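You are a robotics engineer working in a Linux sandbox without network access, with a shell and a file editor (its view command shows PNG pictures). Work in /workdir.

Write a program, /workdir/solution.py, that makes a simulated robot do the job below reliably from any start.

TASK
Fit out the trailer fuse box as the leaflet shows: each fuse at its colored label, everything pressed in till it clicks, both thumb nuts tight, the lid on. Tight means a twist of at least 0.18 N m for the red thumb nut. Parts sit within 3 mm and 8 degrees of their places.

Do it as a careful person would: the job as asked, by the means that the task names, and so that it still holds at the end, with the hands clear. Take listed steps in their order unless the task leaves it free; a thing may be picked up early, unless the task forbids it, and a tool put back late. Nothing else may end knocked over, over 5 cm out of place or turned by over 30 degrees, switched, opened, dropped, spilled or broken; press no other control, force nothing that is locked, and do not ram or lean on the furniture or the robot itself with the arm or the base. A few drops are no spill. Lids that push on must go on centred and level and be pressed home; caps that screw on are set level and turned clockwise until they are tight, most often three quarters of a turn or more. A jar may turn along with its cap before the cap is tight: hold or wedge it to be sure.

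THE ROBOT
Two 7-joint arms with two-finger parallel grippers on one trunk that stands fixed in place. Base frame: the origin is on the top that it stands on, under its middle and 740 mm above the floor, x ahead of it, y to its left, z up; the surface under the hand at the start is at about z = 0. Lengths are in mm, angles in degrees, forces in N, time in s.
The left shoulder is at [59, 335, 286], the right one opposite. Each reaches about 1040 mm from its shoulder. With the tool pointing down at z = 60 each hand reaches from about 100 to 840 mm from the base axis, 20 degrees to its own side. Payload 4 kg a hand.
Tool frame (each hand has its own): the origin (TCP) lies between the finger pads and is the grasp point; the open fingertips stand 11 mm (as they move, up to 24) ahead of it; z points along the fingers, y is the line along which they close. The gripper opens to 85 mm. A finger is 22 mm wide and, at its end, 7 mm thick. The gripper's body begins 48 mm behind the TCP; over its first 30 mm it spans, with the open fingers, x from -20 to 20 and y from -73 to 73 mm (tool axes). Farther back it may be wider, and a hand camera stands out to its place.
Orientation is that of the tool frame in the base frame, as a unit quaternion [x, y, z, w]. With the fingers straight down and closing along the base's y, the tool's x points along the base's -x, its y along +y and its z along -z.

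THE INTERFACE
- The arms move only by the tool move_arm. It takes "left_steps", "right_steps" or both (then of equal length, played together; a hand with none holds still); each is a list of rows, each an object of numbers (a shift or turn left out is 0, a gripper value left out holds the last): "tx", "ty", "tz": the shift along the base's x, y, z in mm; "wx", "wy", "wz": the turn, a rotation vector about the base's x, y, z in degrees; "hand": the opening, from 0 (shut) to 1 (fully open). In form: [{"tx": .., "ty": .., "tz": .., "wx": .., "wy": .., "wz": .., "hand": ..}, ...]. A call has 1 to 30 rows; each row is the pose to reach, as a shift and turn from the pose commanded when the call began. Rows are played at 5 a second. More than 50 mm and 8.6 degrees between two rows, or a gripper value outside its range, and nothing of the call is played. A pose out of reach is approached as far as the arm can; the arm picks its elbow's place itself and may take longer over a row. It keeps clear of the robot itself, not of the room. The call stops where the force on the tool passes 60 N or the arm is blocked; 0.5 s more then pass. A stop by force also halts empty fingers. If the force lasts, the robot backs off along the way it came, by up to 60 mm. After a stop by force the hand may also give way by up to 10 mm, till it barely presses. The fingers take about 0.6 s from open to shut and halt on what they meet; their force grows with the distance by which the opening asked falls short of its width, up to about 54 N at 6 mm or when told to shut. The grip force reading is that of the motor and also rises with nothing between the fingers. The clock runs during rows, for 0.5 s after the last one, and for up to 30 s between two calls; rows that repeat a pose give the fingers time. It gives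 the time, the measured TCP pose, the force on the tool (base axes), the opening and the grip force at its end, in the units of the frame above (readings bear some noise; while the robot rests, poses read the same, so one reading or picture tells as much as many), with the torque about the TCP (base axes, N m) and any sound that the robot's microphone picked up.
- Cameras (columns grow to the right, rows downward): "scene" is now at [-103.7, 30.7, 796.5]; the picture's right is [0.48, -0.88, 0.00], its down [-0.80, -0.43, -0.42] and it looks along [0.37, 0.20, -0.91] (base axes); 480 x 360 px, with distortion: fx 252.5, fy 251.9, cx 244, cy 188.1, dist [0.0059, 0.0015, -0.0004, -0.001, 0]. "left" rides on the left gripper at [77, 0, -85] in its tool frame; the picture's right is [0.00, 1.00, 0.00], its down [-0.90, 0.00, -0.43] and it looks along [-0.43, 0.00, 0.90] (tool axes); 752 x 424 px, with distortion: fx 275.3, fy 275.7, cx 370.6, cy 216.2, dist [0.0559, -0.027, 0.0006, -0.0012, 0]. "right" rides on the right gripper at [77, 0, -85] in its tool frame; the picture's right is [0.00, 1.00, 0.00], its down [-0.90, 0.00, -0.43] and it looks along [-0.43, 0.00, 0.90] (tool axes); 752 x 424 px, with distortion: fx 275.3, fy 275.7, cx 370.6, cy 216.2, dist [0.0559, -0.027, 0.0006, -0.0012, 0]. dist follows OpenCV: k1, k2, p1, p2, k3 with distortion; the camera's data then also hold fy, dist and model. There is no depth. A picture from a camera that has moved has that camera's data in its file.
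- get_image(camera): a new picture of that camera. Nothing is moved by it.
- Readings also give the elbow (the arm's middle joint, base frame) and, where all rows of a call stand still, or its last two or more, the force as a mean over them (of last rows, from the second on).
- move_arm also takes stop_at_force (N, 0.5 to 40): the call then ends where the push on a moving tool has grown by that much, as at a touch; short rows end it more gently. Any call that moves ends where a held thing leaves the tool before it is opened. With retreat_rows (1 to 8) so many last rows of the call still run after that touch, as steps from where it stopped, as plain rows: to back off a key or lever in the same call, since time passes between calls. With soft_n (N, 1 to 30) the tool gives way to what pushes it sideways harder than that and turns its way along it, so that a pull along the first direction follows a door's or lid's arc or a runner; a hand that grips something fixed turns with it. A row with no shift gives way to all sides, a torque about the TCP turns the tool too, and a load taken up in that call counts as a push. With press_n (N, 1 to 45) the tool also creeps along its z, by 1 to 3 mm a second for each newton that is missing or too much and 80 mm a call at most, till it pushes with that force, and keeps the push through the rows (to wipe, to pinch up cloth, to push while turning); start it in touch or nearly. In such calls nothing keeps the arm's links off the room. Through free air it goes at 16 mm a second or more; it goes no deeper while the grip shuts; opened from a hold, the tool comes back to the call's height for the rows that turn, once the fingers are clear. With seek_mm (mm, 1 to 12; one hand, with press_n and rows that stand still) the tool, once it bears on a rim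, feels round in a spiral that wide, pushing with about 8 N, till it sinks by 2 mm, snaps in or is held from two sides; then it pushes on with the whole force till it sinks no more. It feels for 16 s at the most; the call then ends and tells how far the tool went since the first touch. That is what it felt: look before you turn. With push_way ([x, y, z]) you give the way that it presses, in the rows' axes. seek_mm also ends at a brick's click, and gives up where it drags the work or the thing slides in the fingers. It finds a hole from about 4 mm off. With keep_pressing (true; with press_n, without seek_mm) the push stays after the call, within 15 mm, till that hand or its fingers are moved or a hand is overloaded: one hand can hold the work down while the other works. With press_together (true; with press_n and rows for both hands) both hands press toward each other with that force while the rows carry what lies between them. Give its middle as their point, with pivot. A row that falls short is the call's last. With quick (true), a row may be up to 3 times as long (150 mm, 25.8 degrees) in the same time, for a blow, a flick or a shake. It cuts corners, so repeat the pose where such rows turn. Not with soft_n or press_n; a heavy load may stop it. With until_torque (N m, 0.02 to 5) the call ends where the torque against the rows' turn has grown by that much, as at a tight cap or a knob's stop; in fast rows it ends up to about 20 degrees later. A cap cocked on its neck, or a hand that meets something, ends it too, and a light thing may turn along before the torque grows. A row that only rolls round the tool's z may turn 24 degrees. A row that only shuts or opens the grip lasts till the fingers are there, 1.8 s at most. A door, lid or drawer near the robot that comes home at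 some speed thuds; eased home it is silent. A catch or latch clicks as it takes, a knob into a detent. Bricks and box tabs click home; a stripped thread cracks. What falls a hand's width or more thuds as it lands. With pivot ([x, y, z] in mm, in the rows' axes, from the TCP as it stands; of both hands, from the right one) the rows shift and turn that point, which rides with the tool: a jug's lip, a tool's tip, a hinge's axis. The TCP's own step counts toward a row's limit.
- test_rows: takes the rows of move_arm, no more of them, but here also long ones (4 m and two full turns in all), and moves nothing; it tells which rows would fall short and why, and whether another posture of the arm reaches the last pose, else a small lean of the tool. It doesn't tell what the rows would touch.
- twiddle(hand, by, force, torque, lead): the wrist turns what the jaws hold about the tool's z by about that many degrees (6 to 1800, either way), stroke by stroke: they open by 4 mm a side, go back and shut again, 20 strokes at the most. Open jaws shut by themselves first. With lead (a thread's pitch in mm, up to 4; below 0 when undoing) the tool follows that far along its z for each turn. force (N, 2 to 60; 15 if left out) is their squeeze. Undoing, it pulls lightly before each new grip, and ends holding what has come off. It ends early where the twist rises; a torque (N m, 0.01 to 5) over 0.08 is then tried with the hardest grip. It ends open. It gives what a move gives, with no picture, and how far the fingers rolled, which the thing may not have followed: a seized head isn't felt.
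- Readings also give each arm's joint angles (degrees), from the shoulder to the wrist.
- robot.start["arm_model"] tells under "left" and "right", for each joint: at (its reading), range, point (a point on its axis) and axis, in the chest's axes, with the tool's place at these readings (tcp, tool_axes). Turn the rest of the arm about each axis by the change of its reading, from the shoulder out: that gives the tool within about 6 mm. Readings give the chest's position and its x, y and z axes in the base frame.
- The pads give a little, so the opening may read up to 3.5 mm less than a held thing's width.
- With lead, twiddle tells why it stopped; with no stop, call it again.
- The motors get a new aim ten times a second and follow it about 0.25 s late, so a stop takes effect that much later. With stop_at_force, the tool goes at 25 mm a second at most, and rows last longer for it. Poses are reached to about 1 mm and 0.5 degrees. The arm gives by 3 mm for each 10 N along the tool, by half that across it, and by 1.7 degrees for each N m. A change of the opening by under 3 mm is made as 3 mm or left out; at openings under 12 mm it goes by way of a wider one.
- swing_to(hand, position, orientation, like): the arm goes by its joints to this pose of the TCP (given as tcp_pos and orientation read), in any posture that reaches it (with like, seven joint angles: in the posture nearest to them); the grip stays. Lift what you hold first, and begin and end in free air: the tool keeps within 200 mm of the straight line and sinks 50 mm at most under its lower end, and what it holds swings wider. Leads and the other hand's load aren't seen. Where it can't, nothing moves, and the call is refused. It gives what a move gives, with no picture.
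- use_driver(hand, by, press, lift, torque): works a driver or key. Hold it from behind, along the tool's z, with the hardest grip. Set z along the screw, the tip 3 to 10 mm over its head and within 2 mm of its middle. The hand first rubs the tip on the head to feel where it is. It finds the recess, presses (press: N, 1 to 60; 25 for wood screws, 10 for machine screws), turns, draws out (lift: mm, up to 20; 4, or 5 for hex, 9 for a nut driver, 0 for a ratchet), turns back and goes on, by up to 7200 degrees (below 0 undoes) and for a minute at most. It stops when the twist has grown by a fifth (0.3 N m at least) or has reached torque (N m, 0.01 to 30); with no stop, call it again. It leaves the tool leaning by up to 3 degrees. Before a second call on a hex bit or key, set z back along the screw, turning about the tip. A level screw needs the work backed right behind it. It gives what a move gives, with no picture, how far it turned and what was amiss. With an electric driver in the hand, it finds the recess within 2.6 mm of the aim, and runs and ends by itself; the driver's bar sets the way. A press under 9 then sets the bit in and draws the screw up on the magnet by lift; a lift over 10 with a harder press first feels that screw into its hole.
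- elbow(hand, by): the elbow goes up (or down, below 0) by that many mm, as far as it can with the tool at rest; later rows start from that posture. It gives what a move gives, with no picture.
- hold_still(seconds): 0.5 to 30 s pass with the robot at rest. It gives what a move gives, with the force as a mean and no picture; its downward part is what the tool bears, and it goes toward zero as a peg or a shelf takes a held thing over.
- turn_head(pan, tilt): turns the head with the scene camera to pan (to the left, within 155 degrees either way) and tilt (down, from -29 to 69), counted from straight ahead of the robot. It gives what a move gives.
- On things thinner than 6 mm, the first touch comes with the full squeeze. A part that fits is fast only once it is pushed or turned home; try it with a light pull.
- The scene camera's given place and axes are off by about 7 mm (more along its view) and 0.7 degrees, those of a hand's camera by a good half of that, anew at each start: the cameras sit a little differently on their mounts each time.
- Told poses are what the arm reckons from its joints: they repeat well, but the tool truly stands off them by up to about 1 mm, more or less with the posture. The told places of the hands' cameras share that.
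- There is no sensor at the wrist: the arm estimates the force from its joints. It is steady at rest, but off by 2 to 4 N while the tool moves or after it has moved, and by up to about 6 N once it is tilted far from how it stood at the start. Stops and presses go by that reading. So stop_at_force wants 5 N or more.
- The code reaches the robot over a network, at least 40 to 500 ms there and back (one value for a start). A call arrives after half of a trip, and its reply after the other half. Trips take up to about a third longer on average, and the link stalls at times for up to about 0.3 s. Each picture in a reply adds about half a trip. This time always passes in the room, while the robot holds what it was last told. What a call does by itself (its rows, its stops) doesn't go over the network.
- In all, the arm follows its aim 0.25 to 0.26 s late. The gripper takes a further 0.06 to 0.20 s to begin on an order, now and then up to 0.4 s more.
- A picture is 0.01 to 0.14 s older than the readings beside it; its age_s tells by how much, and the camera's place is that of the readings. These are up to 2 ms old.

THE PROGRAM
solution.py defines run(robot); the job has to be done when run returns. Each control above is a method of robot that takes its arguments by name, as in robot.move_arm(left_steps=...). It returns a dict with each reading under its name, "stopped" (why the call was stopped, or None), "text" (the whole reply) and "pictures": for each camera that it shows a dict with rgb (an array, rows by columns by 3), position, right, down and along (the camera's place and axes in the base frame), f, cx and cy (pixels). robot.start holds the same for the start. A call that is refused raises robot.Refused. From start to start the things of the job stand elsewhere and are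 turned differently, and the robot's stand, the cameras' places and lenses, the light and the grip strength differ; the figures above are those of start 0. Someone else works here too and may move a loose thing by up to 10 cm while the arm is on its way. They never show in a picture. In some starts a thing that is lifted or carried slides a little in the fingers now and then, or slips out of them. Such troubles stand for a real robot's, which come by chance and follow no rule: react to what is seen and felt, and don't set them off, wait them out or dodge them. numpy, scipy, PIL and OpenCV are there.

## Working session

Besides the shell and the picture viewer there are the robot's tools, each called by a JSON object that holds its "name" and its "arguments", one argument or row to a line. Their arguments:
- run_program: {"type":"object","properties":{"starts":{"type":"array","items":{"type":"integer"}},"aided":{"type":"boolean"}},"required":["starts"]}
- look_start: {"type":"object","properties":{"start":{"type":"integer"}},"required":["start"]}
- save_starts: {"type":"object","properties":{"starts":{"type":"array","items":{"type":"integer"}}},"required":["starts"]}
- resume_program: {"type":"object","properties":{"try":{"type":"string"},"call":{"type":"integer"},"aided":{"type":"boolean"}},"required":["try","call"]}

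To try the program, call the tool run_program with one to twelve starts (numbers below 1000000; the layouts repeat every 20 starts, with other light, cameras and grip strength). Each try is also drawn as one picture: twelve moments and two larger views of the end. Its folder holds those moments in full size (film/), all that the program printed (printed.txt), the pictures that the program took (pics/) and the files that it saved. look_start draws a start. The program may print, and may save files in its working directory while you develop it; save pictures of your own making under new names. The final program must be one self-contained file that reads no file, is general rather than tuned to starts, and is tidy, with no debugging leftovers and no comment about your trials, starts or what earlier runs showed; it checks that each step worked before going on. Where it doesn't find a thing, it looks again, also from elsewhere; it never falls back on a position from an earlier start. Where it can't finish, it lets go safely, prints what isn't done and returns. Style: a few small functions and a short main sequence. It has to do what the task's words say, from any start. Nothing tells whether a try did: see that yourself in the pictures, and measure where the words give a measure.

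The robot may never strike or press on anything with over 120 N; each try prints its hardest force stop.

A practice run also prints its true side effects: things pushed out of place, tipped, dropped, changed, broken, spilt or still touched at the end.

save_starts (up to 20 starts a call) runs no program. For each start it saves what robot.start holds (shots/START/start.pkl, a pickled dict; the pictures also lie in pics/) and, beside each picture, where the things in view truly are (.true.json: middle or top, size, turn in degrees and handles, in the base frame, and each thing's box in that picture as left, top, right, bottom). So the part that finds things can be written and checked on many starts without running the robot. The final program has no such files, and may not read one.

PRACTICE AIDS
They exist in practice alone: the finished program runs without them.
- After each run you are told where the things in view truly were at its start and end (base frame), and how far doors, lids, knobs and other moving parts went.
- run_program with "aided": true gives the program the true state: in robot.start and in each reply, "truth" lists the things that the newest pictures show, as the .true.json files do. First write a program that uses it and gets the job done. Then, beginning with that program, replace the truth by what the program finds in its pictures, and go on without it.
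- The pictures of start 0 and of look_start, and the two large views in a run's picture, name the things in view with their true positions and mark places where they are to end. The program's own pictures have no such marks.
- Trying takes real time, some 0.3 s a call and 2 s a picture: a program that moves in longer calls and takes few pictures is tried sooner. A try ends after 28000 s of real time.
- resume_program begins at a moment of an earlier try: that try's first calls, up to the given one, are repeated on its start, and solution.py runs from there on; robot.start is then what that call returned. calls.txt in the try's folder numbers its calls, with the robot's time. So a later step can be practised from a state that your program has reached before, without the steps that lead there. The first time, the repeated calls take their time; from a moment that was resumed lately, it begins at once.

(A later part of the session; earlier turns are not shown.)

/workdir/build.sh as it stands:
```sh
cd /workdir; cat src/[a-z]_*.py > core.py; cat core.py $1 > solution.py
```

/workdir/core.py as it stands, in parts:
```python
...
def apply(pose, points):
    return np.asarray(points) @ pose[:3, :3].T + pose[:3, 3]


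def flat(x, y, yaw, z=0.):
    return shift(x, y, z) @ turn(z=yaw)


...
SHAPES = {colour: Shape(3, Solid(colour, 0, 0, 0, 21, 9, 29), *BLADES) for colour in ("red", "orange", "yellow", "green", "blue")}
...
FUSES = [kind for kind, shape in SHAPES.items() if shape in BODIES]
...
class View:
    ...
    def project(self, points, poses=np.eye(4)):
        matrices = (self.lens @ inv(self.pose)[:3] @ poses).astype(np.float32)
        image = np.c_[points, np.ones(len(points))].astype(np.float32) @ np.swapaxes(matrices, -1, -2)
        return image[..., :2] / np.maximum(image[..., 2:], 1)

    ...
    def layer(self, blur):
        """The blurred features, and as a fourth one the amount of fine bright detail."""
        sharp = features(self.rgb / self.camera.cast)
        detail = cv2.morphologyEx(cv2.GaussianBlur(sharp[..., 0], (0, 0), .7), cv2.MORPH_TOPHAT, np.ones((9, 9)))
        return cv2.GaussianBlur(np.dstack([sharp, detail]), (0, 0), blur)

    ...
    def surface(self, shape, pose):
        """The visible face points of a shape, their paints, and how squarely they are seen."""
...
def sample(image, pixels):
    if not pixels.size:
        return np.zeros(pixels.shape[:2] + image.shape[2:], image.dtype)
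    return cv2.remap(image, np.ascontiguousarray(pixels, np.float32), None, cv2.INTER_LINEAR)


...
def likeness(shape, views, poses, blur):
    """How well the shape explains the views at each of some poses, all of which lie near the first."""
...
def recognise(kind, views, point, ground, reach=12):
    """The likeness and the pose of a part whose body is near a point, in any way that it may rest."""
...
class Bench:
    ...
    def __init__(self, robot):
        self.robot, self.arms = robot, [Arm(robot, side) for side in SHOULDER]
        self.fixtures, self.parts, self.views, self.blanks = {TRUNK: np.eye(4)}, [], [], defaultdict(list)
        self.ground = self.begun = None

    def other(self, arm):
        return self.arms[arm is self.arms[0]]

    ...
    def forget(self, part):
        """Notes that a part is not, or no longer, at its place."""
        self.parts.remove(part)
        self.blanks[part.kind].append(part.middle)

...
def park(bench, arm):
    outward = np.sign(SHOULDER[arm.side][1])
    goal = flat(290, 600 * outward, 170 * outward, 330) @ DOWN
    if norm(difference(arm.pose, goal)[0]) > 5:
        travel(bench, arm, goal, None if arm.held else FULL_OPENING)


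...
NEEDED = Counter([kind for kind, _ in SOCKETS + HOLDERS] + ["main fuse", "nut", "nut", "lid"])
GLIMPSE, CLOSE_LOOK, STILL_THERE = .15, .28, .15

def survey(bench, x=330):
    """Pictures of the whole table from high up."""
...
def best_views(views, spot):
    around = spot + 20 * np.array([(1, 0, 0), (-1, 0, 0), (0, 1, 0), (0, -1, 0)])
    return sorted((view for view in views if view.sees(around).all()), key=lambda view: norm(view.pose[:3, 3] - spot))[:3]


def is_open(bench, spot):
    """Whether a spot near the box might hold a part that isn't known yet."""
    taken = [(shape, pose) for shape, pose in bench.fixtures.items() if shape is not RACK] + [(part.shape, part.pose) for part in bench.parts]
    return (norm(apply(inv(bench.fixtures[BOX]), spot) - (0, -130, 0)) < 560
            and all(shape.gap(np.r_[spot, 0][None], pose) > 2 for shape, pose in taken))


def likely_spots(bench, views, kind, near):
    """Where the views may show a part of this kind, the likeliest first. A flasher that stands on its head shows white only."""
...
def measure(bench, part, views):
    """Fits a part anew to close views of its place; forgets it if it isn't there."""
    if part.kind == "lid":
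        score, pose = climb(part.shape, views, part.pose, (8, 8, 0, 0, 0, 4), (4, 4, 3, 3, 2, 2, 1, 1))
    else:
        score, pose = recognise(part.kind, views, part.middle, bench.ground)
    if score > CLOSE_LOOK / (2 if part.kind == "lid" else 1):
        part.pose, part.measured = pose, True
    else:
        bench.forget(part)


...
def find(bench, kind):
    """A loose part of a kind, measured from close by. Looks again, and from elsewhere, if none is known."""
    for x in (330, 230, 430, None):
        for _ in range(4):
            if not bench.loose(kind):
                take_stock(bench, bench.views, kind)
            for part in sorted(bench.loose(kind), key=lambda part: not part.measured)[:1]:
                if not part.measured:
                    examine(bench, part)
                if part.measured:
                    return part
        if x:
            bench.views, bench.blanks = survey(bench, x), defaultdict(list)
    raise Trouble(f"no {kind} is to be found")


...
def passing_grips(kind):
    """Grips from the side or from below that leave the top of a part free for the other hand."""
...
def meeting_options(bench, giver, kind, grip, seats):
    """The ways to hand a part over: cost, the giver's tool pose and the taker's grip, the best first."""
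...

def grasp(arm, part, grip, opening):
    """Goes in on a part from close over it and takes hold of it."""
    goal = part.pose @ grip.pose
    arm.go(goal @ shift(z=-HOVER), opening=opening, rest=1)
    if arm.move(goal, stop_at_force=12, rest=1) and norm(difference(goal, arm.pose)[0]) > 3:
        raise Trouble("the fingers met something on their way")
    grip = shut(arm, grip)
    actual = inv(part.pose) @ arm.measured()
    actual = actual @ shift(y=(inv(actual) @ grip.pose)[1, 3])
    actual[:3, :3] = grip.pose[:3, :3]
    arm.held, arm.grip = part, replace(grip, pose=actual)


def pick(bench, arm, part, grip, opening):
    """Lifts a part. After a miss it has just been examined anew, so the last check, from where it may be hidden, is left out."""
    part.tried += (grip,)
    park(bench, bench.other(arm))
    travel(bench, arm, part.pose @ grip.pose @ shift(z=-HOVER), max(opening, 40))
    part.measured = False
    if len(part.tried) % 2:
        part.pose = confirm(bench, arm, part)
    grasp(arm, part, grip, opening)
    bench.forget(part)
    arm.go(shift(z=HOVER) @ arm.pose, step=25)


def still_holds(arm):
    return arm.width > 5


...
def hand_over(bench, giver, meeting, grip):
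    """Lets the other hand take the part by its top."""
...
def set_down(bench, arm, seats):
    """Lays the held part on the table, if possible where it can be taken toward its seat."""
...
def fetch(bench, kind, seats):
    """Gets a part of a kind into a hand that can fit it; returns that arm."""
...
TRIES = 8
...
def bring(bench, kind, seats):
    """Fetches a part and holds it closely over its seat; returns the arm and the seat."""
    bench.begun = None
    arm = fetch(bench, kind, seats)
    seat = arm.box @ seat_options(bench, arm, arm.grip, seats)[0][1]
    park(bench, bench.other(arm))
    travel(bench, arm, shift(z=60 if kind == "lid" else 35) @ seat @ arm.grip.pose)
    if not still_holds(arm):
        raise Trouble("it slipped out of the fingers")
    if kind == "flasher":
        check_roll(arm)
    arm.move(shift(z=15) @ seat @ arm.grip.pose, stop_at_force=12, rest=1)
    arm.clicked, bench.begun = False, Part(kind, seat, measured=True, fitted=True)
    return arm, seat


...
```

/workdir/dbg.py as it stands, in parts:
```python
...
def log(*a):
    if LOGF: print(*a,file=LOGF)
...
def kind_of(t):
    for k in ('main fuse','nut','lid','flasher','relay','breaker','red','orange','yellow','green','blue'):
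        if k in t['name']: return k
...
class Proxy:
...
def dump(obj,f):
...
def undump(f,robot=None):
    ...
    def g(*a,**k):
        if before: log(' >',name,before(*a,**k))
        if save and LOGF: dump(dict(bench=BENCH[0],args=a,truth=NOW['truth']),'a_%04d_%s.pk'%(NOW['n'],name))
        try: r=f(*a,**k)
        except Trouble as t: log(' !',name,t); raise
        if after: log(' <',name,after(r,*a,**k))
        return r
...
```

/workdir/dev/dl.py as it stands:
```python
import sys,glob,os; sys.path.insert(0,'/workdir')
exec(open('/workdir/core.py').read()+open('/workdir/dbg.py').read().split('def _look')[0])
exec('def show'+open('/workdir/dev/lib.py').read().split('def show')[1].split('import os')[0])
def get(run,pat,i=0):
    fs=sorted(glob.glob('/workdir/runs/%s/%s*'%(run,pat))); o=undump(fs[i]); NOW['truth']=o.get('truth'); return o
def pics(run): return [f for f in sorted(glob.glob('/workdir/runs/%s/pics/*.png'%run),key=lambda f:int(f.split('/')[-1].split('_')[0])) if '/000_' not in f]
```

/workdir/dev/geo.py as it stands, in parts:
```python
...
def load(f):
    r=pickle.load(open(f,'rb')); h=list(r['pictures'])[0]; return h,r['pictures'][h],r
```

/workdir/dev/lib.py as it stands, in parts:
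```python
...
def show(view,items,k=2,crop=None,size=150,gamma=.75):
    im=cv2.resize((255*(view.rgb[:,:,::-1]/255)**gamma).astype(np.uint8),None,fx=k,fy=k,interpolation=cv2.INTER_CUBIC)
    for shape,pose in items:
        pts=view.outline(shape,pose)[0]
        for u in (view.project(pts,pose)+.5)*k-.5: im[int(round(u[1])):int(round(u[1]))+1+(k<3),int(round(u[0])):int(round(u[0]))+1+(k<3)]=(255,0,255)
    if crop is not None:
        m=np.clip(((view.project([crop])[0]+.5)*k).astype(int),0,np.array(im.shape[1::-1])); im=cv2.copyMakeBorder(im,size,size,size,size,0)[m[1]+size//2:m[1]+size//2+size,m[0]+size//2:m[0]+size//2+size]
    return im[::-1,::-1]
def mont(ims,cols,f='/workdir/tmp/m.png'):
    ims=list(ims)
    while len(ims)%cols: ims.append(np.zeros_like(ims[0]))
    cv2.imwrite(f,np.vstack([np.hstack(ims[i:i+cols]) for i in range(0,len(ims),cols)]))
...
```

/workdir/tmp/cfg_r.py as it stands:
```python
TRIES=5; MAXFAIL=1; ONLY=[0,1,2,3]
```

```bash
cd /workdir && cat > tmp/t4.py <<'E'
exec(open('/workdir/dev/dl.py').read())
import time
part_=int(sys.argv[1]); out=[]
runs=sorted(glob.glob('/workdir/runs/041_*')+glob.glob('/workdir/runs/044_*')+glob.glob('/workdir/runs/036_*'))[part_::2]
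def shades(shape,views,pose):
    r=[]
    for v in views:
        p,paints,w=v.surface(shape,pose); c=sample(v.layer(1),v.project(p,pose[None]))[0]; d=paints==1
        r.append((c[d,0],w[d],np.median(v.layer(1)[::4,::4,0])))
    return r
for run in runs:
    seen=set()
    for f in sorted(glob.glob(run+'/a_*measure.pk')):
        o=undump(f); b,part,views=o['args']; n=f.split('/')[-1][:6]
        if n in seen or part.kind in FUSES+['lid'] or int(n[2:])>700: continue
        seen.add(n); spot=part.middle
        b.parts=[p for p in b.parts if p.kind!='relay' or p.fitted]
        for s in likely_spots(b,views,'relay',spot)[:4]:
            score,pose=recognise('relay',best_views(views,s),s,b.ground); c=apply(pose,SHAPES['relay'].middle)
            ts=[t for v in views for t in v.truth or [] if kind_of(t)=='relay']; d=min([norm(c-t['centre']) for t in ts],default=999)
            if is_open(b,apply(pose,(0,0,13.5))): out.append(dict(f=f,score=score,pose=pose,d=d,spot=s,sh=shades(SHAPES['relay'],best_views(views,s),pose)))
    pickle.dump(out,open('/workdir/tmp/rel%d.pk'%part_,'wb'))
E
export OMP_NUM_THREADS=1; (timeout 560 python tmp/t4.py 0 & timeout 560 python tmp/t4.py 1; wait) 2>&1 | tail; ls -la tmp/rel?.pk
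```

```text
-rw-r--r-- 1 agent agent 245548 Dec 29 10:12 tmp/rel0.pk
-rw-r--r-- 1 agent agent 370313 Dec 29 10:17 tmp/rel1.pk
```

```bash
cd /workdir && cat > tmp/t5.py <<'E'
import pickle,numpy as np
R=pickle.load(open('tmp/rel0.pk','rb'))+pickle.load(open('tmp/rel1.pk','rb'))
def fe(r):
    c=np.concatenate([s[0] for s in r['sh']]); w=np.concatenate([s[1] for s in r['sh']]); m=np.concatenate([s[0]*0+s[2] for s in r['sh']])
    if not len(c): return (9,9,9)
    return np.average(c,weights=w), np.average(np.clip((c+.5)/.4,0,1),weights=w), np.average([np.sqrt(np.cov(s[0],aweights=s[1])) for s in r['sh'] if len(s[0])>2])
T=[r for r in R if r['d']<8]; Fa=[r for r in R if r['d']>=8]
print(len(T),len(Fa))
for name,L in (('true',sorted(T,key=lambda r:r['score'])[:12]),('false',sorted(Fa,key=lambda r:-r['score'])[:16])):
    print(name)
    for r in L: print(r['f'][14:-11],'%.2f d%.0f'%(r['score'],r['d']),r['pose'][:3,3].round(),np.round(fe(r),2))
print(np.percentile([fe(r) for r in T],(0,10,50,90,100),axis=0).round(2))
E
python tmp/t5.py
```

```text
103 264
true
041_start27/a_0576 0.18 d5 [356. 148.  23.] [-0.62  0.22  0.26]
041_start27/a_0590 0.20 d5 [356. 147.  22.] [-0.68  0.15  0.26]
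036_start11/a_0068 0.29 d1 [283. 146.  20.] [-0.64  0.23  0.3 ]
041_start20/a_0066 0.31 d4 [427. -71.  18.] [-0.63  0.16  0.28]
036_start11/a_0207 0.33 d1 [283. 145.  20.] [-0.48  0.34  0.23]
036_start15/a_0204 0.33 d1 [463. -63.  14.] [-0.77  0.1   0.34]
036_start4/a_0066 0.34 d1 [117. 100.  14.] [-1.03  0.    0.06]
036_start17/a_0087 0.36 d1 [368.  79.  14.] [-0.75  0.06  0.24]
041_start37/a_0241 0.36 d1 [303. 136.  18.] [-0.97  0.    0.17]
036_start15/a_0459 0.36 d1 [463. -63.  14.] [-0.83  0.    0.2 ]
041_start25/a_0068 0.36 d1 [473. 210.  14.] [-0.82  0.02  0.21]
036_start16/a_0275 0.36 d2 [ 460. -104.   22.] [-0.82  0.06  0.23]
false
041_start29/a_0155 0.42 d30 [ 209. -133.   17.] [-0.68  0.28  0.51]
036_start14/a_0278 0.42 d73 [538. 132.  14.] [-0.53  0.25  0.26]
036_start11/a_0068 0.40 d97 [447. 310.  12.] [-0.42  0.31  0.12]
041_start25/a_0068 0.35 d32 [439. 158.  16.] [-0.73  0.01  0.22]
041_start27/a_0519 0.35 d29 [359. 120.  33.] [-0.76  0.2   0.38]
041_start27/a_0089 0.34 d253 [-58.  34.  18.] [-0.65  0.26  0.38]
036_start18/a_0215 0.34 d50 [346. 194.  12.] [-0.34  0.51  0.15]
041_start29/a_0325 0.32 d156 [427. 101.  18.] [-0.5   0.09  0.08]
041_start22/a_0144 0.32 d477 [-55.  36.  22.] [-0.8   0.11  0.33]
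036_start18/a_0215 0.31 d145 [211. 239.  56.] [-0.42  0.42  0.5 ]
036_start11/a_0068 0.30 d77 [398. 155.  36.] [-0.68  0.19  0.32]
036_start11/a_0320 0.30 d232 [-33.  28.  17.] [-0.39  0.44  0.46]
041_start37/a_0065 0.30 d84 [384. 161.  42.] [-1.18  0.    0.19]
036_start3/a_0262 0.29 d219 [-49.  25.  14.] [-0.48  0.39  0.45]
036_start15/a_0204 0.29 d60 [ 345. -205.   26.] [-0.92  0.    0.06]
041_start22/a_0228 0.29 d241 [-47.  64.  14.] [-0.7   0.28  0.43]
[[-1.04  0.    0.06]
 [-0.93  0.    0.13]
 [-0.78  0.03  0.18]
 [-0.58  0.27  0.28]
 [-0.27  0.59  0.41]]
```

```bash
cd /workdir && cat > tmp/t6.py <<'E'
exec(open('/workdir/dev/dl.py').read())
R=pickle.load(open('tmp/rel0.pk','rb'))+pickle.load(open('tmp/rel1.pk','rb'))
Fa=sorted([r for r in R if r['d']>=8],key=lambda r:-r['score'])[:15]; ims=[]
for r in Fa:
    o=undump(r['f']); b,part,views=o['args']; vs=best_views(views,r['spot']); c=apply(r['pose'],(0,0,13))
    print(r['f'][14:-11],len(vs),[round(likeness(SHAPES['relay'],[v],r['pose'][None],1)[0],2) for v in vs],'from spot %.0f'%norm(c-part.middle),'dist',[int(norm(v.pose[:3,3]-c)) for v in vs])
    ims.append(show(vs[0],[(SHAPES['relay'],r['pose'])],3,c,240,.5))
mont(ims,5)
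E
python tmp/t6.py
```

```text
041_start29/a_0155 1 [np.float64(0.42)] from spot 214 dist [270]
036_start14/a_0278 1 [np.float64(0.42)] from spot 70 dist [183]
036_start11/a_0068 2 [np.float64(0.36), np.float64(0.44)] from spot 94 dist [181, 266]
041_start25/a_0068 1 [np.float64(0.35)] from spot 1 dist [171]
041_start27/a_0519 1 [np.float64(0.35)] from spot 224 dist [322]
041_start27/a_0089 1 [np.float64(0.34)] from spot 251 dist [333]
036_start18/a_0215 2 [np.float64(0.37), np.float64(0.3)] from spot 0 dist [195, 234]
041_start29/a_0325 1 [np.float64(0.32)] from spot 97 dist [179]
041_start22/a_0144 1 [np.float64(0.32)] from spot 249 dist [316]
036_start18/a_0215 2 [np.float64(0.17), np.float64(0.45)] from spot 140 dist [189, 203]
036_start11/a_0068 1 [np.float64(0.3)] from spot 80 dist [168]
036_start11/a_0320 1 [np.float64(0.3)] from spot 234 dist [318]
041_start37/a_0065 1 [np.float64(0.3)] from spot 105 dist [148]
036_start3/a_0262 1 [np.float64(0.29)] from spot 229 dist [317]
036_start15/a_0204 1 [np.float64(0.29)] from spot 1 dist [175]
```

View /workdir/tmp/m.png

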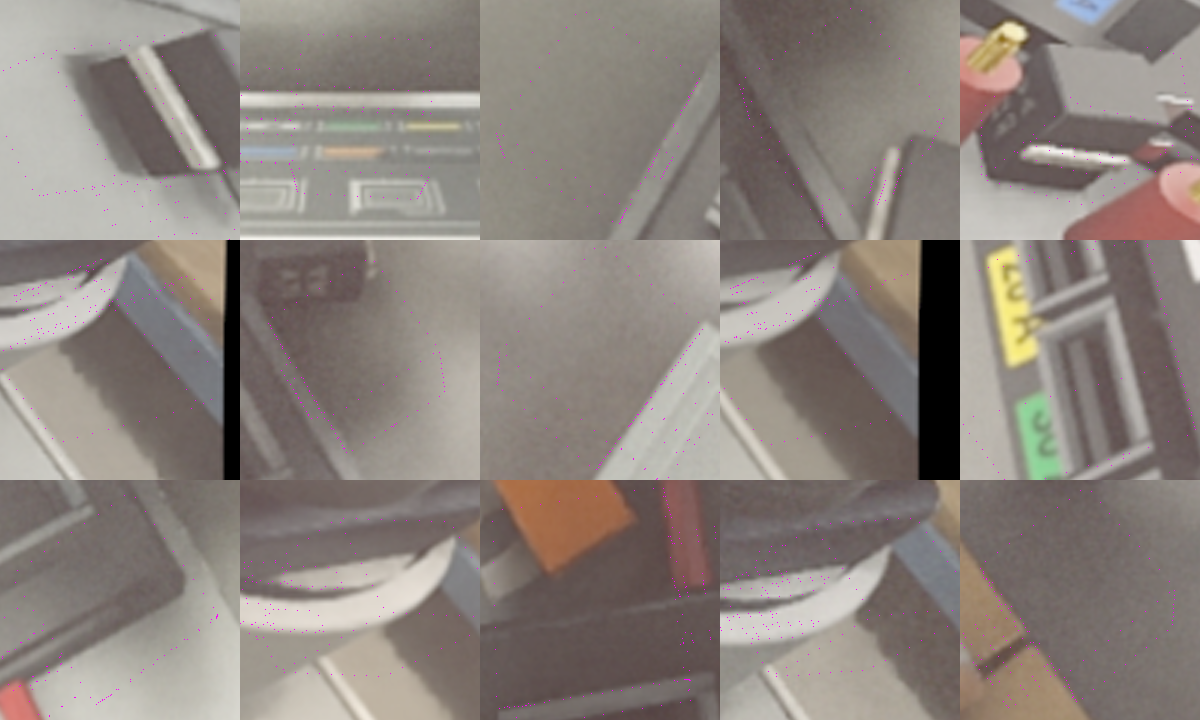

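```bash
cd /workdir && python - <<'E'
import re
def sub(f,a,b):
    s=open(f).read(); assert s.count(a)==1,(f,a,s.count(a)); open(f,'w').write(s.replace(a,b))
sub('src/d_bench.py','self.ground = self.begun = None','self.ground = self.begun = self.standard = None')
sub('src/e_find.py','GLIMPSE, CLOSE_LOOK, STILL_THERE = .15, .28, .15','GLIMPSE, CLOSE_LOOK, LAST_RESORT, STILL_THERE = .15, .28, .19, .15')
sub('src/e_find.py','if score > CLOSE_LOOK / (2','if score > bench.standard / (2')
sub('src/e_find.py','Looks again, and from elsewhere, if none is known."""','If none is known, it looks again, from elsewhere and less strictly."""')
sub('src/e_find.py','            bench.views, bench.blanks = survey(bench, x), defaultdict(list)\n','            bench.views, bench.blanks, bench.standard = survey(bench, x), defaultdict(list), max(bench.standard - .04, LAST_RESORT)\n')
sub('src/g_job.py','''    bench.begun = None
    for _ in range(TRIES):''','''    bench.begun, bench.standard = None, CLOSE_LOOK
    for _ in range(TRIES):''')
sub('src/f_handle.py','''    grasp(arm, part, grip, opening)
    bench.forget(part)
''','''    try:
        grasp(arm, part, grip, opening)
    finally:
        if arm.held or len(part.tried) > 1 and not still_holds(arm):
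            bench.forget(part)
''')
sub('src/f_handle.py','''    """Lifts a part. After a miss it has just been examined anew, so the last check, from where it may be hidden, is left out."""''',
'''    """Lifts a part. After a miss it has just been examined anew, so the last check, from where it may be hidden, is left out.

    If the fingers then shut on nothing, the part was only imagined."""''')
E
sh build.sh "dbg.py tmp/cfg_flip.py" && python -c "import ast;ast.parse(open('solution.py').read())" && awk 'length>150' core.py
```

```text
(no output)
```

{"name": "run_program", "arguments": {
  "starts": [42,45],
  "aided": true
}}

```text
start 42: the program ran to its end; ended at 1045 s after 367 calls; force stops 0; side effects: none; picture: runs/045_start42/film.png
truly, at the start (base frame, mm): main fuse middle [307.0, -10.0, 29.0], turned 0.0 degrees; green blade fuse middle [360.0, -116.0, 27.0], turned -90.0 degrees; yellow blade fuse middle [405.0, -70.0, 27.0], turned -90.0 degrees; circuit breaker middle [405.0, -162.0, 32.0], turned -90.0 degrees; orange blade fuse middle [360.0, 22.0, 27.0], turned -90.0 degrees; blue blade fuse middle [614.0, -24.0, 5.0], turned 122.0 degrees; red blade fuse middle [360.0, -24.0, 27.0], turned -90.0 degrees; orange blade fuse middle [485.0, 188.0, 5.0], turned -98.0 degrees; yellow blade fuse middle [360.0, -70.0, 27.0], turned -90.0 degrees; green blade fuse middle [405.0, -116.0, 27.0], turned -90.0 degrees; circuit breaker middle [360.0, -162.0, 32.0], turned -90.0 degrees; plug-in relay middle [543.0, 3.0, 14.0], turned 127.0 degrees; turn signal flasher middle [251.0, -86.0, 14.0], turned -69.0 degrees; plug-in relay middle [356.0, 97.0, 18.0], turned 88.0 degrees; plug-in relay middle [340.0, -222.0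, 14.0], turned -52.0 degrees; red thumb nut middle [307.0, -100.0, 32.0], turned -90.0 degrees
truly, at the end (base frame, mm): main fuse middle [350.0, 120.0, 36.0], turned -90.0 degrees; green blade fuse middle [360.0, -116.0, 27.0], turned -90.0 degrees; yellow blade fuse middle [405.0, -70.0, 27.0], turned -90.0 degrees; circuit breaker middle [405.0, -162.0, 32.0], turned -90.0 degrees; orange blade fuse middle [360.0, 22.0, 27.0], turned -90.0 degrees; blue blade fuse middle [614.0, -24.0, 5.0], turned 122.0 degrees; red blade fuse middle [360.0, -24.0, 27.0], turned -90.0 degrees; orange blade fuse middle [485.0, 188.0, 5.0], turned -98.0 degrees; yellow blade fuse middle [360.0, -70.0, 27.0], turned -90.0 degrees; green blade fuse middle [405.0, -116.0, 27.0], turned -90.0 degrees; circuit breaker middle [360.0, -162.0, 32.0], turned -90.0 degrees; plug-in relay middle [543.0, 3.0, 14.0], turned 127.0 degrees; turn signal flasher middle [251.0, -86.0, 14.0], turned -69.0 degrees; plug-in relay middle [350.0, 75.0, 17.0], turned -90.0 degrees; plug-in relay middle [340.0, -222.0, 14.0], turned -52.0 degrees; red thumb nut middle [319.0, 120.0, 41.0], turned -20.0 degrees

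start 45: the program ran to its end; ended at 1042 s after 369 calls; force stops 0; side effects: none; picture: runs/045_start45/film.png
truly, at the start (base frame, mm): main fuse middle [307.0, -60.0, 29.0], turned 0.0 degrees; green blade fuse middle [360.0, -166.0, 27.0], turned -90.0 degrees; yellow blade fuse middle [405.0, -120.0, 27.0], turned -90.0 degrees; circuit breaker middle [405.0, -212.0, 32.0], turned -90.0 degrees; orange blade fuse middle [364.0, 92.0, 12.0], turned -74.0 degrees; blue blade fuse middle [463.0, -27.0, 21.0], turned 97.0 degrees; red blade fuse middle [360.0, -74.0, 27.0], turned -90.0 degrees; orange blade fuse middle [434.0, 45.0, 9.0], turned -163.0 degrees; yellow blade fuse middle [360.0, -120.0, 27.0], turned -90.0 degrees; green blade fuse middle [610.0, -138.0, 5.0], turned 154.0 degrees; circuit breaker middle [360.0, -212.0, 32.0], turned -90.0 degrees; plug-in relay middle [443.0, -276.0, 14.0], turned 22.0 degrees; turn signal flasher middle [237.0, -155.0, 14.0], turned 62.0 degrees; plug-in relay middle [467.0, 215.0, 14.0], turned -61.0 degrees; plug-in relay middle [444.0, 126.0, 17.0], turned 0.0 degrees; red thumb nut middle [307.0, -150.0, 32.0], turned -90.0 degrees
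truly, at the end (base frame, mm): main fuse middle [351.0, 70.0, 36.0], turned -90.0 degrees; green blade fuse middle [360.0, -166.0, 27.0], turned -90.0 degrees; yellow blade fuse middle [405.0, -120.0, 27.0], turned -90.0 degrees; circuit breaker middle [405.0, -212.0, 32.0], turned -90.0 degrees; orange blade fuse middle [364.0, 92.0, 12.0], turned -74.0 degrees; blue blade fuse middle [463.0, -27.0, 21.0], turned 97.0 degrees; red blade fuse middle [360.0, -74.0, 27.0], turned -90.0 degrees; orange blade fuse middle [434.0, 45.0, 9.0], turned -163.0 degrees; yellow blade fuse middle [360.0, -120.0, 27.0], turned -90.0 degrees; green blade fuse middle [610.0, -138.0, 5.0], turned 154.0 degrees; circuit breaker middle [360.0, -212.0, 32.0], turned -90.0 degrees; plug-in relay middle [443.0, -276.0, 14.0], turned 22.0 degrees; turn signal flasher middle [237.0, -155.0, 14.0], turned 62.0 degrees; plug-in relay middle [467.0, 215.0, 14.0], turned -61.0 degrees; plug-in relay middle [444.0, 126.0, 17.0], turned 0.0 degrees; red thumb nut middle [319.0, 70.0, 41.0], turned -104.0 degrees
```

```bash
cd /workdir && cat lg ev; for s in 42 45; do echo == $s; grep -nE "UPSET|STEP|^ !|< measure|< pick|< check_hold|hand_over|set_down|< peek|< tighten|Trace|Error" runs/045_start$s/log.txt | cut -c1-210; cat runs/045_start$s/printed.txt; done
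```

```text
#!/bin/sh
# lg run fromstep tostep [pattern] : condensed log (default: only events)
awk -v a="$2" -v b="${3:-$2}" '/^STEP/{p=($2>=a&&$2<=b)} p' runs/$1/log.txt | grep "${4:-^STEP\| ! \|< measure\|< plan_[a-z]* (\|< pick\|< check\|< peek\|< press\|STOP.*left\|> set_down\|> push_home\|> survey\|HEARD}" | sed 's/  */ /g; s/np.float64//g; s/\[ /[/g; s/; the commanded.*//' | cut -c1-${W:-135}
#!/bin/sh
# ev RUNPREFIX : unusual events of a batch
for f in runs/$1*/log.txt; do echo "== $(dirname $f | cut -c6-) $(tail -1 $f)"; awk '/^STEP/{st=$2" "$3} /< peek/{pk=$0; sub(/.*\| err/,"err",pk); sub(/seat.*/,"",pk); n=0} /< press/{n++; if(($5=="False" && st!~/main|thumb/) || n>1) {print st, (n==1?pk:""), $0}} / ! /&&!/travel|hand_over|confirm/{print st,$0} /> push_home|> survey/&&st!~/^-1/{print st,$0} /STOP/&&!/twidd.*twist|stop_at_force|left the tool/{print st,$0}' $f | sed 's/  */ /g; s/\[ /[/g; s/< press //; s/; the commanded.*//' | cut -c1-${W:-150} | uniq -c | sed 's/^ *1 //'; done
== 42
1:STEP -1 finding the things call 0 clock 0 cpu 0
137:UPSET failed main fuse head  in pick
152:UPSET nut head
153:UPSET nut side
158:STEP 14 main fuse call 109 clock 314.8 cpu 60
173: < measure ('main fuse', True, 'est [304 -10  29] y179 t0 | err [-0.7  0.1 -0.5] true y-1.0 t0')
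184: < pick right fit grip [-0.   0.3 24.4] est [304 -10  79] y179 t0 | err [-0.5  0.4  0.1] true y-1.0 t0
191: < peek right fit grip [-0.   0.3 24.4] est [350 120  51] y90 t0 | err [-0.2 -0.2  0.2] true y-90.0 t0 seat y90
198:STEP 15 thumb nut at (31, -150) call 146 clock 381.1 cpu 62
212: < measure ('nut', True, 'est [165  91  13] y-162 t89 | err [-26.4  90.7   2.8] true y-60.0 t180')
226: < pick right hand over grip [-17.3  -0.   10.3] est [165  91  64] y-162 t89 | err [-26.5  91.   53.5] true y-60.0 t180
227: > hand_over 
237: < check_hold right hand over grip [-17.3  -0.   10.3] est [410  12 137] y90 t45 | err [219.1  12.2 127.1] true y-60.0 t180
251: < peek left fit grip [ 0.   0.  28.4] est [381 120  63] y0 t0 | err [190.2 119.7  53.4] true y-60.0 t180 seat y0
313: < tighten True
316:STEP 16 thumb nut at (-31, -150) call 254 clock 702.7 cpu 66
331: < measure ('nut', True, 'est [191   0  10] y-174 t180 | err [ 0.2  0.3 -0.4] true y-60.0 t180')
344: < pick left hand over grip [ 0.   0.4 -7.3] est [191  -1  60] y-173 t180 | err [ 0.2 -1.3  0.2] true y-60.0 t180
345: > hand_over 
355: < check_hold left hand over grip [ 0.   0.4 -7.3] est [410 -17 210] y-0 t90 | err [-0.   0.2 -1.3] true y179.0 t90
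369: < peek right fit grip [ 0.   0.  28.4] est [319 120  64] y135 t0 | err [-0.  -0.2 -0.1] true y23.0 t0 seat y135
431: < tighten True
== 45
1:STEP -1 finding the things call 0 clock 0 cpu 0
137:UPSET main fuse side
138:UPSET nut head
139:UPSET failed nut side art.pose = confirm(bench, arm, part)
157:STEP 14 main fuse call 109 clock 308.9 cpu 60
172: < measure ('main fuse', True, 'est [164  -3  11] y1 t90 | err [-1.3 -0.8  0. ] true y150.0 t90')
185: < pick right hand over grip [-17.3   0.   15.4] est [164  -2  61] y165 t90 | err [-0.6  0.2 50.3] true y150.0 t90
186: > hand_over 
196: < check_hold right hand over grip [-17.3   0.   15.4] est [410   6 131] y90 t45 | err [245.2   7.8 120.2] true y150.0 t90
211: < peek left fit grip [ 0.   0.  24.7] est [350  70  52] y90 t0 | err [185.4  72.4  40.5] true y150.0 t90 seat y90
218:STEP 15 thumb nut at (31, -150) call 162 clock 408.9 cpu 63
234: < measure ('nut', True, 'est [ 308 -210   32] y138 t0 | err [ 118.6 -328.8   17.6] true y10.0 t160')
244: < pick left fit grip [-0.   0.  28.5] est [ 307 -209   81] y138 t0 | err [ 118.5 -328.    66.9] true y10.0 t160
251: < peek left fit grip [-0.   0.  28.5] est [381  70  64] y135 t0 | err [192.3 -48.7  49.6] true y10.0 t160 seat y135
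313: < tighten True
316:STEP 16 thumb nut at (-31, -150) call 257 clock 696.2 cpu 66
334: < measure ('nut', True, 'est [186 122  10] y-94 t180 | err [-3.   3.1 -4.4] true y10.0 t160')
346: < pick right hand over grip [-0.   0.3 -7.7] est [186 122  60] y-94 t180 | err [-0.9 -1.3 -0.1] true y11.0 t180
347: > hand_over 
357: < check_hold right hand over grip [-0.   0.3 -7.7] est [410  17 209] y180 t90 | err [-0.  -0.8 -0.5] true y1.0 t90
371: < peek left fit grip [ 0.   0.  28.4] est [319  70  64] y45 t0 | err [ 2.3  1.5 -1.2] true y-61.0 t0 seat y45
433: < tighten True
```

```bash
cd /workdir && sed -n 137,151p runs/045_start42/log.txt | cut -c1-200; sed -n 139,156p runs/045_start45/log.txt | cut -c1-200; sed -n 346,385p runs/045_start45/log.txt | cut -c1-170; grep -h "recognise ('nut'\|recognise ('main" runs/045*/log.txt | cut -c1-100
```

```text
UPSET failed main fuse head  in pick
    grasp(arm, part, grip, opening)
    ~~~~~^^^^^^^^^^^^^^^^^^^^^^^^^^
  File "solution.py", line 1145, in grasp
    grip = shut(arm, grip)
  File "solution.py", line 1129, in shut
    raise Trouble("the fingers didn't get hold of it")
<run_path>.Trouble: the fingers didn't get hold of it

 > recover 
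   #64 206s swing l n0  -> [290.1 599.4 329.8] F [ 0.4  1.3 -0.6] w 85.2   
   #65 207s swing r n0  -> [307.4 -36.9  47.9] F [ 2.4 -1.2  0. ] w 0.0   
   #66 208s move_ r n2  -> [307.4 -36.8  48.3] F [ 2.6 -1.1 -0.3] w 10.0   
   #67 209s move_ r n2  -> [307.4 -37.2  98.1] F [ 1.3  0.4 -1. ] w 10.0   
 < recover 
UPSET failed nut side art.pose = confirm(bench, arm, part)
                ~~~~~~~^^^^^^^^^^^^^^^^^^
  File "solution.py", line 1586, in g
    try: r=f(*a,**k)
           ~^^^^^^^^
  File "solution.py", line 1120, in confirm
    raise Trouble("it isn't where it should be")
<run_path>.Trouble: it isn't where it should be

 > recover 
   #104 300s swing l n0  -> [289.8 600.4 330.1] F [-1.2 -2.3  0.6] w 85.1   
   #105 301s swing r n0  -> [ 351.9 -211.3   90.3] F [-2.3  1.1 -0.1] w 42.3   
   #106 302s move_ r n2  -> [ 351.9 -211.3   90.3] F [-2.4  0.9  0. ] w 51.3   
   #107 303s move_ r n2  -> [ 386.8 -211.2  125.9] F [-2.3  1.2 -3. ] w 51.3   
 < recover 
 > travel ('right', '(290.0,-600.0,330.0 y10 t180)')
   #108 308s swing r n0  -> [ 289.9 -600.4  330. ] F [ 0.3  1.9 -0.2] w 51.3   
   #109 309s move_ r n1  -> [ 290.1 -600.3  329.9] F [ 0.3  2.1 -0.2] w 85.1   
 < pick right hand over grip [-0.   0.3 -7.7] est [186 122  60] y-94 t180 | err [-0.9 -1.3 -0.1] true y11.0 t180
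 > hand_over 
 > travel ('right', '(410.0,0.0,210.0 y-135 t90)')
   #275 739s move_ r n2  -> [185.5 121.5 150.4] F [-1.4  1.6 -2.2] w 26.0   
   #276 745s swing r n0  -> [410.1  -0.2 209.7] F [-7.   4.   0.5] w 26.0   
   #277 746s move_ r n1  -> [410.    0.  209.8] F [-7.1  4.   0.5] w 26.0   
 > travel ('left', '(410.0,86.1,209.7 y-0 t90)')
   #278 750s swing l n0  -> [410.2  86.1 210.1] F [-1.8  0.   1.6] w 85.1   
   #279 752s move_ l n1  -> [410.   86.1 210. ] F [-1.9  0.   1.7] w 50.4   
   #280 look left
   #281 look right
 < check_hold right hand over grip [-0.   0.3 -7.7] est [410  17 209] y180 t90 | err [-0.  -0.8 -0.5] true y1.0 t90
   #282 753s move_ l n2  -> [409.2  65.8 209.8] F [-2.  -0.9  1.6] w 42.3   
   #283 755s move_ l n2 {'stop_at_force': 12} -> [409.8  36.1 209.3] F [-2.9 -2.   1.1] w 42.3   
   #284 757s move_ l n2  -> [409.8  36.3 209.4] F [-3.  -2.   1.3] w 26.0   
   #285 758s move_ r n2  -> [410.    0.  209.7] F [-7.   4.   0.7] w 50.4   
   #286 759s move_ r n2  -> [410. -51. 210.] F [-7.4  3.6  0.4] w 50.4   
 > travel ('right', '(290.0,-600.0,330.0 y10 t180)')
   #287 764s swing r n0  -> [ 289.9 -600.4  330.3] F [-0.1  2.1 -2.4] w 50.4   
   #288 765s move_ r n1  -> [ 289.5 -600.1  330.4] F [-0.3  2.1 -2.2] w 85.1   
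 > travel ('left', '(319.3,70.2,102.7 y-135 t180)')
   #289 771s swing l n0  -> [319.3  70.1 149.7] F [-0.7 -2.9  0.2] w 26.0   
   #290 772s move_ l n3  -> [318.8  70.4 102.8] F [-1.6 -3.7  0.5] w 26.0   
   #291 774s move_ l n2 {'stop_at_force': 12} -> [319.3  70.4  82.7] F [-1.5 -3.5  0.8] w 26.0   
   #292 look left
 < peek left fit grip [ 0.   0.  28.4] est [319  70  64] y45 t0 | err [ 2.3  1.5 -1.2] true y-61.0 t0 seat y45
   #293 775s move_ l n2  -> [319.6  70.3  84.2] F [-1.1 -2.9  0.9] w 26.0   
 < press #307 n14 False [ 0.4 -0.5 -0.1] F [ 0.1 -0.7  8.7] 
 > tighten 
   #308 795s twidd l n0  -> [319.6  70.2  67.2] F [ 0. -1. -1.] M [-0.09, -0.34, 0.07] w 37.5   ['fingers rolled: 60.0', 'strokes: 1']
   #309 796s swing l n0  -> [319.7  70.3  67.4] F [-0.3 -1.1 -1.1] w 37.5   
   #310 798s move_ l n2  -> [319.7  70.3  67.3] F [-0.4 -1.1 -1.1] w 47.6   
   #311 803s move_ l n23  -> [319.7  70.4  67.4] F [-1.3 -2.1 -0.8] w 47.6   
   #312 812s twidd l n0  -> [320.   70.   67.1] F [-0.5 -2.1 -2. ] M [0.0, -0.33, 0.15] w 38.4   ['fingers rolled: 170.0', 'strokes: 2']
   #313 813s swing l n0  -> [320.   70.   67.2] F [-0.5 -2.  -2. ] w 38.4   
   #314 814s move_ l n2  -> [320.   70.   67.1] F [-0.4 -2.  -2. ] w 48.3   
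   #315 818s move_ l n16  -> [319.2  70.3  68. ] F [-1.5 -0.6 -0.3] w 48.3   
   #316 827s twidd l n0  -> [320.   69.8  67.6] F [-0.1 -1.1  1.1] M [-0.12, -0.05, 0.07] w 38.0   ['fingers rolled: 170.0', 'strokes: 2']
   #317 828s swing l n0  -> [320.   69.8  67.6] F [-0.1 -1.1  1. ] w 38.0   
   #318 829s move_ l n2  -> [320.1  69.8  67.6] F [-0.1 -1.1  1. ] w 48.1   
 < recognise ('main fuse', '0.58', '(304.3,-9.9,22.0 y179 t0)')
 < recognise ('nut', '0.30', '(164.4,100.2,12.6 y-162 t89)')
 < recognise ('nut', '-0.24', '(355.2,130.7,15.6 y81 t67)')
 < recognise ('nut', '0.38', '(191.2,0.3,19.1 y-174 t180)')
 < recognise ('main fuse', '0.53', '(158.1,0.5,11.0 y1 t90)')
 < recognise ('nut', '0.43', '(307.6,-209.8,22.1 y138 t0)')
 < recognise ('nut', '0.40', '(186.0,122.1,19.1 y-94 t180)')
```

View /workdir/runs/045_start45/film.png

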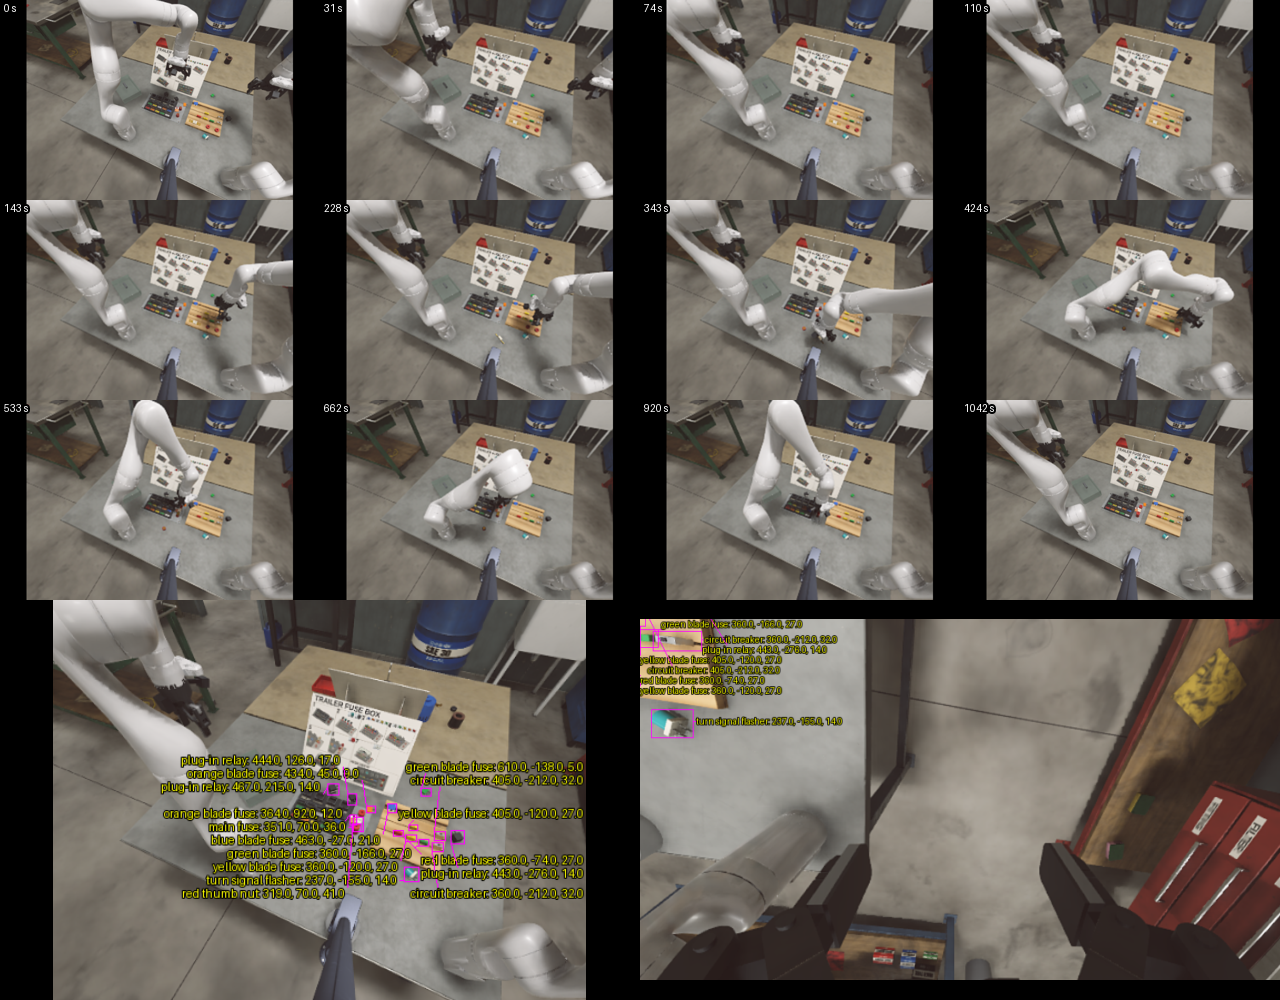

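```bash
cd /workdir && cat > tmp/cfg_flip2.py <<'E'
TRIES=5; MAXFAIL=2; ONLY=[14]
_gb=get_bearings
def get_bearings(bench):
    _gb(bench); G=globals(); kind='main fuse'
    seats=[flat(0,-150,y,30) for y in (90,-90)]
    arm=fetch(bench,kind,seats)
    fg,so=G['fitting_grips'],G['seat_options']
    G['fitting_grips']=lambda k:[replace(g,cost=0) for g in passing_grips(k) if g.pose[2,2]>.9]; G['seat_options']=lambda *a:[(0,None)]
    m=next(meeting_options(bench,arm,kind,arm.grip,seats)); G['fitting_grips'],G['seat_options']=fg,so
    hand_over(bench,arm,*m[1:]); set_down(bench,bench.other(arm),[]); log('UPSET')
    for a in bench.arms: park(bench,a)
E
sh build.sh "dbg.py tmp/cfg_flip2.py"
```

```text
(no output)
```

{"name": "run_program", "arguments": {
  "starts": [43],
  "aided": true
}}

```text
start 43: the program ran to its end; ended at 378 s after 143 calls; force stops 0; side effects: none; picture: runs/046_start43/film.png
truly, at the start (base frame, mm): main fuse middle [307.0, -10.0, 29.0], turned 0.0 degrees; green blade fuse middle [360.0, -116.0, 27.0], turned -90.0 degrees; yellow blade fuse middle [405.0, -70.0, 27.0], turned -90.0 degrees; circuit breaker middle [405.0, -162.0, 32.0], turned -90.0 degrees; orange blade fuse middle [389.0, 77.0, 7.0], turned 43.0 degrees; blue blade fuse middle [461.0, -46.0, 20.0], turned 90.0 degrees; red blade fuse middle [360.0, -24.0, 27.0], turned -90.0 degrees; orange blade fuse middle [487.0, 141.0, 5.0], turned 67.0 degrees; yellow blade fuse middle [360.0, -70.0, 27.0], turned -90.0 degrees; green blade fuse middle [640.0, -44.0, 5.0], turned 15.0 degrees; circuit breaker middle [360.0, -162.0, 32.0], turned -90.0 degrees; plug-in relay middle [254.0, -67.0, 14.0], turned 66.0 degrees; turn signal flasher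 middle [214.0, 47.0, 14.0], turned 115.0 degrees; plug-in relay middle [397.0, -243.0, 14.0], turned -29.0 degrees; plug-in relay middle [303.0, 89.0, 18.0], turned -93.0 degrees; red thumb nut middle [307.0, -100.0, 32.0], turned -90.0 degrees
truly, at the end (base frame, mm): main fuse middle [350.0, 121.0, 37.0], turned -90.0 degrees; green blade fuse middle [360.0, -116.0, 27.0], turned -90.0 degrees; yellow blade fuse middle [405.0, -70.0, 27.0], turned -90.0 degrees; circuit breaker middle [405.0, -162.0, 32.0], turned -90.0 degrees; orange blade fuse middle [389.0, 77.0, 7.0], turned 43.0 degrees; blue blade fuse middle [461.0, -46.0, 20.0], turned 90.0 degrees; red blade fuse middle [360.0, -24.0, 27.0], turned -90.0 degrees; orange blade fuse middle [487.0, 141.0, 5.0], turned 67.0 degrees; yellow blade fuse middle [360.0, -70.0, 27.0], turned -90.0 degrees; green blade fuse middle [640.0, -44.0, 5.0], turned 15.0 degrees; circuit breaker middle [360.0, -162.0, 32.0], turned -90.0 degrees; plug-in relay middle [254.0, -67.0, 14.0], turned 66.0 degrees; turn signal flasher middle [214.0, 47.0, 14.0], turned 115.0 degrees; plug-in relay middle [397.0, -243.0, 14.0], turned -29.0 degrees; plug-in relay middle [303.0, 89.0, 18.0], turned -93.0 degrees; red thumb nut middle [307.0, -100.0, 32.0], turned -90.0 degrees
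```

```bash
cd /workdir; grep -nE "UPSET|STEP|^ !|< measure|< pick|< check_hold|hand_over|set_down|< peek|< press|Trace|Error|recognise \('main" runs/046_start43/log.txt | cut -c1-210; cat runs/046_start43/printed.txt
```

```text
1:STEP -1 finding the things call 0 clock 0 cpu 0
148: < pick right fit grip [-0.   0.3 24.6] est [307 -10  79] y0 t0 | err [-0.4  0.2  0. ] true y0.0 t0
149: > hand_over 
159: < check_hold right fit grip [-0.   0.3 24.6] est [410  18 211] y180 t90 | err [0.1 1.1 0.7] true y180.0 t90
168: > set_down 
175: < set_down 
176:UPSET
181:STEP 14 main fuse call 86 clock 258.3 cpu 60
195: < recognise ('main fuse', '0.57', '(128.9,152.4,13.0 y30 t180)')
196: < measure ('main fuse', True, 'est [129 152   7] y30 t180 | err [-0.1  0.4 -0.5] true y30.0 t180')
209: < pick right hand over grip [ -0.   28.  -14.7] est [129 152  57] y30 t180 | err [0.1 0.  0.3] true y30.0 t180
210: > hand_over 
220: < check_hold right hand over grip [ -0.   28.  -14.7] est [403  90 182] y-160 t90 | err [0.6 1.2 0.8] true y-160.0 t90
237: < peek left fit grip [ 0.   0.  24.7] est [349 121  51] y-90 t0 | err [0.  0.  0.3] true y-90.0 t0 seat y-90
239: < press #137 n13 False [0.4 0.1 0.7] F [-0.7  2.7 10.4] 
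```

```bash
cd /workdir && echo "TRIES=8; MAXFAIL=1; ONLY=[0,1,2,3]" > tmp/cfg_r.py && sh build.sh "dbg.py tmp/cfg_r.py"
```

```text
(no output)
```

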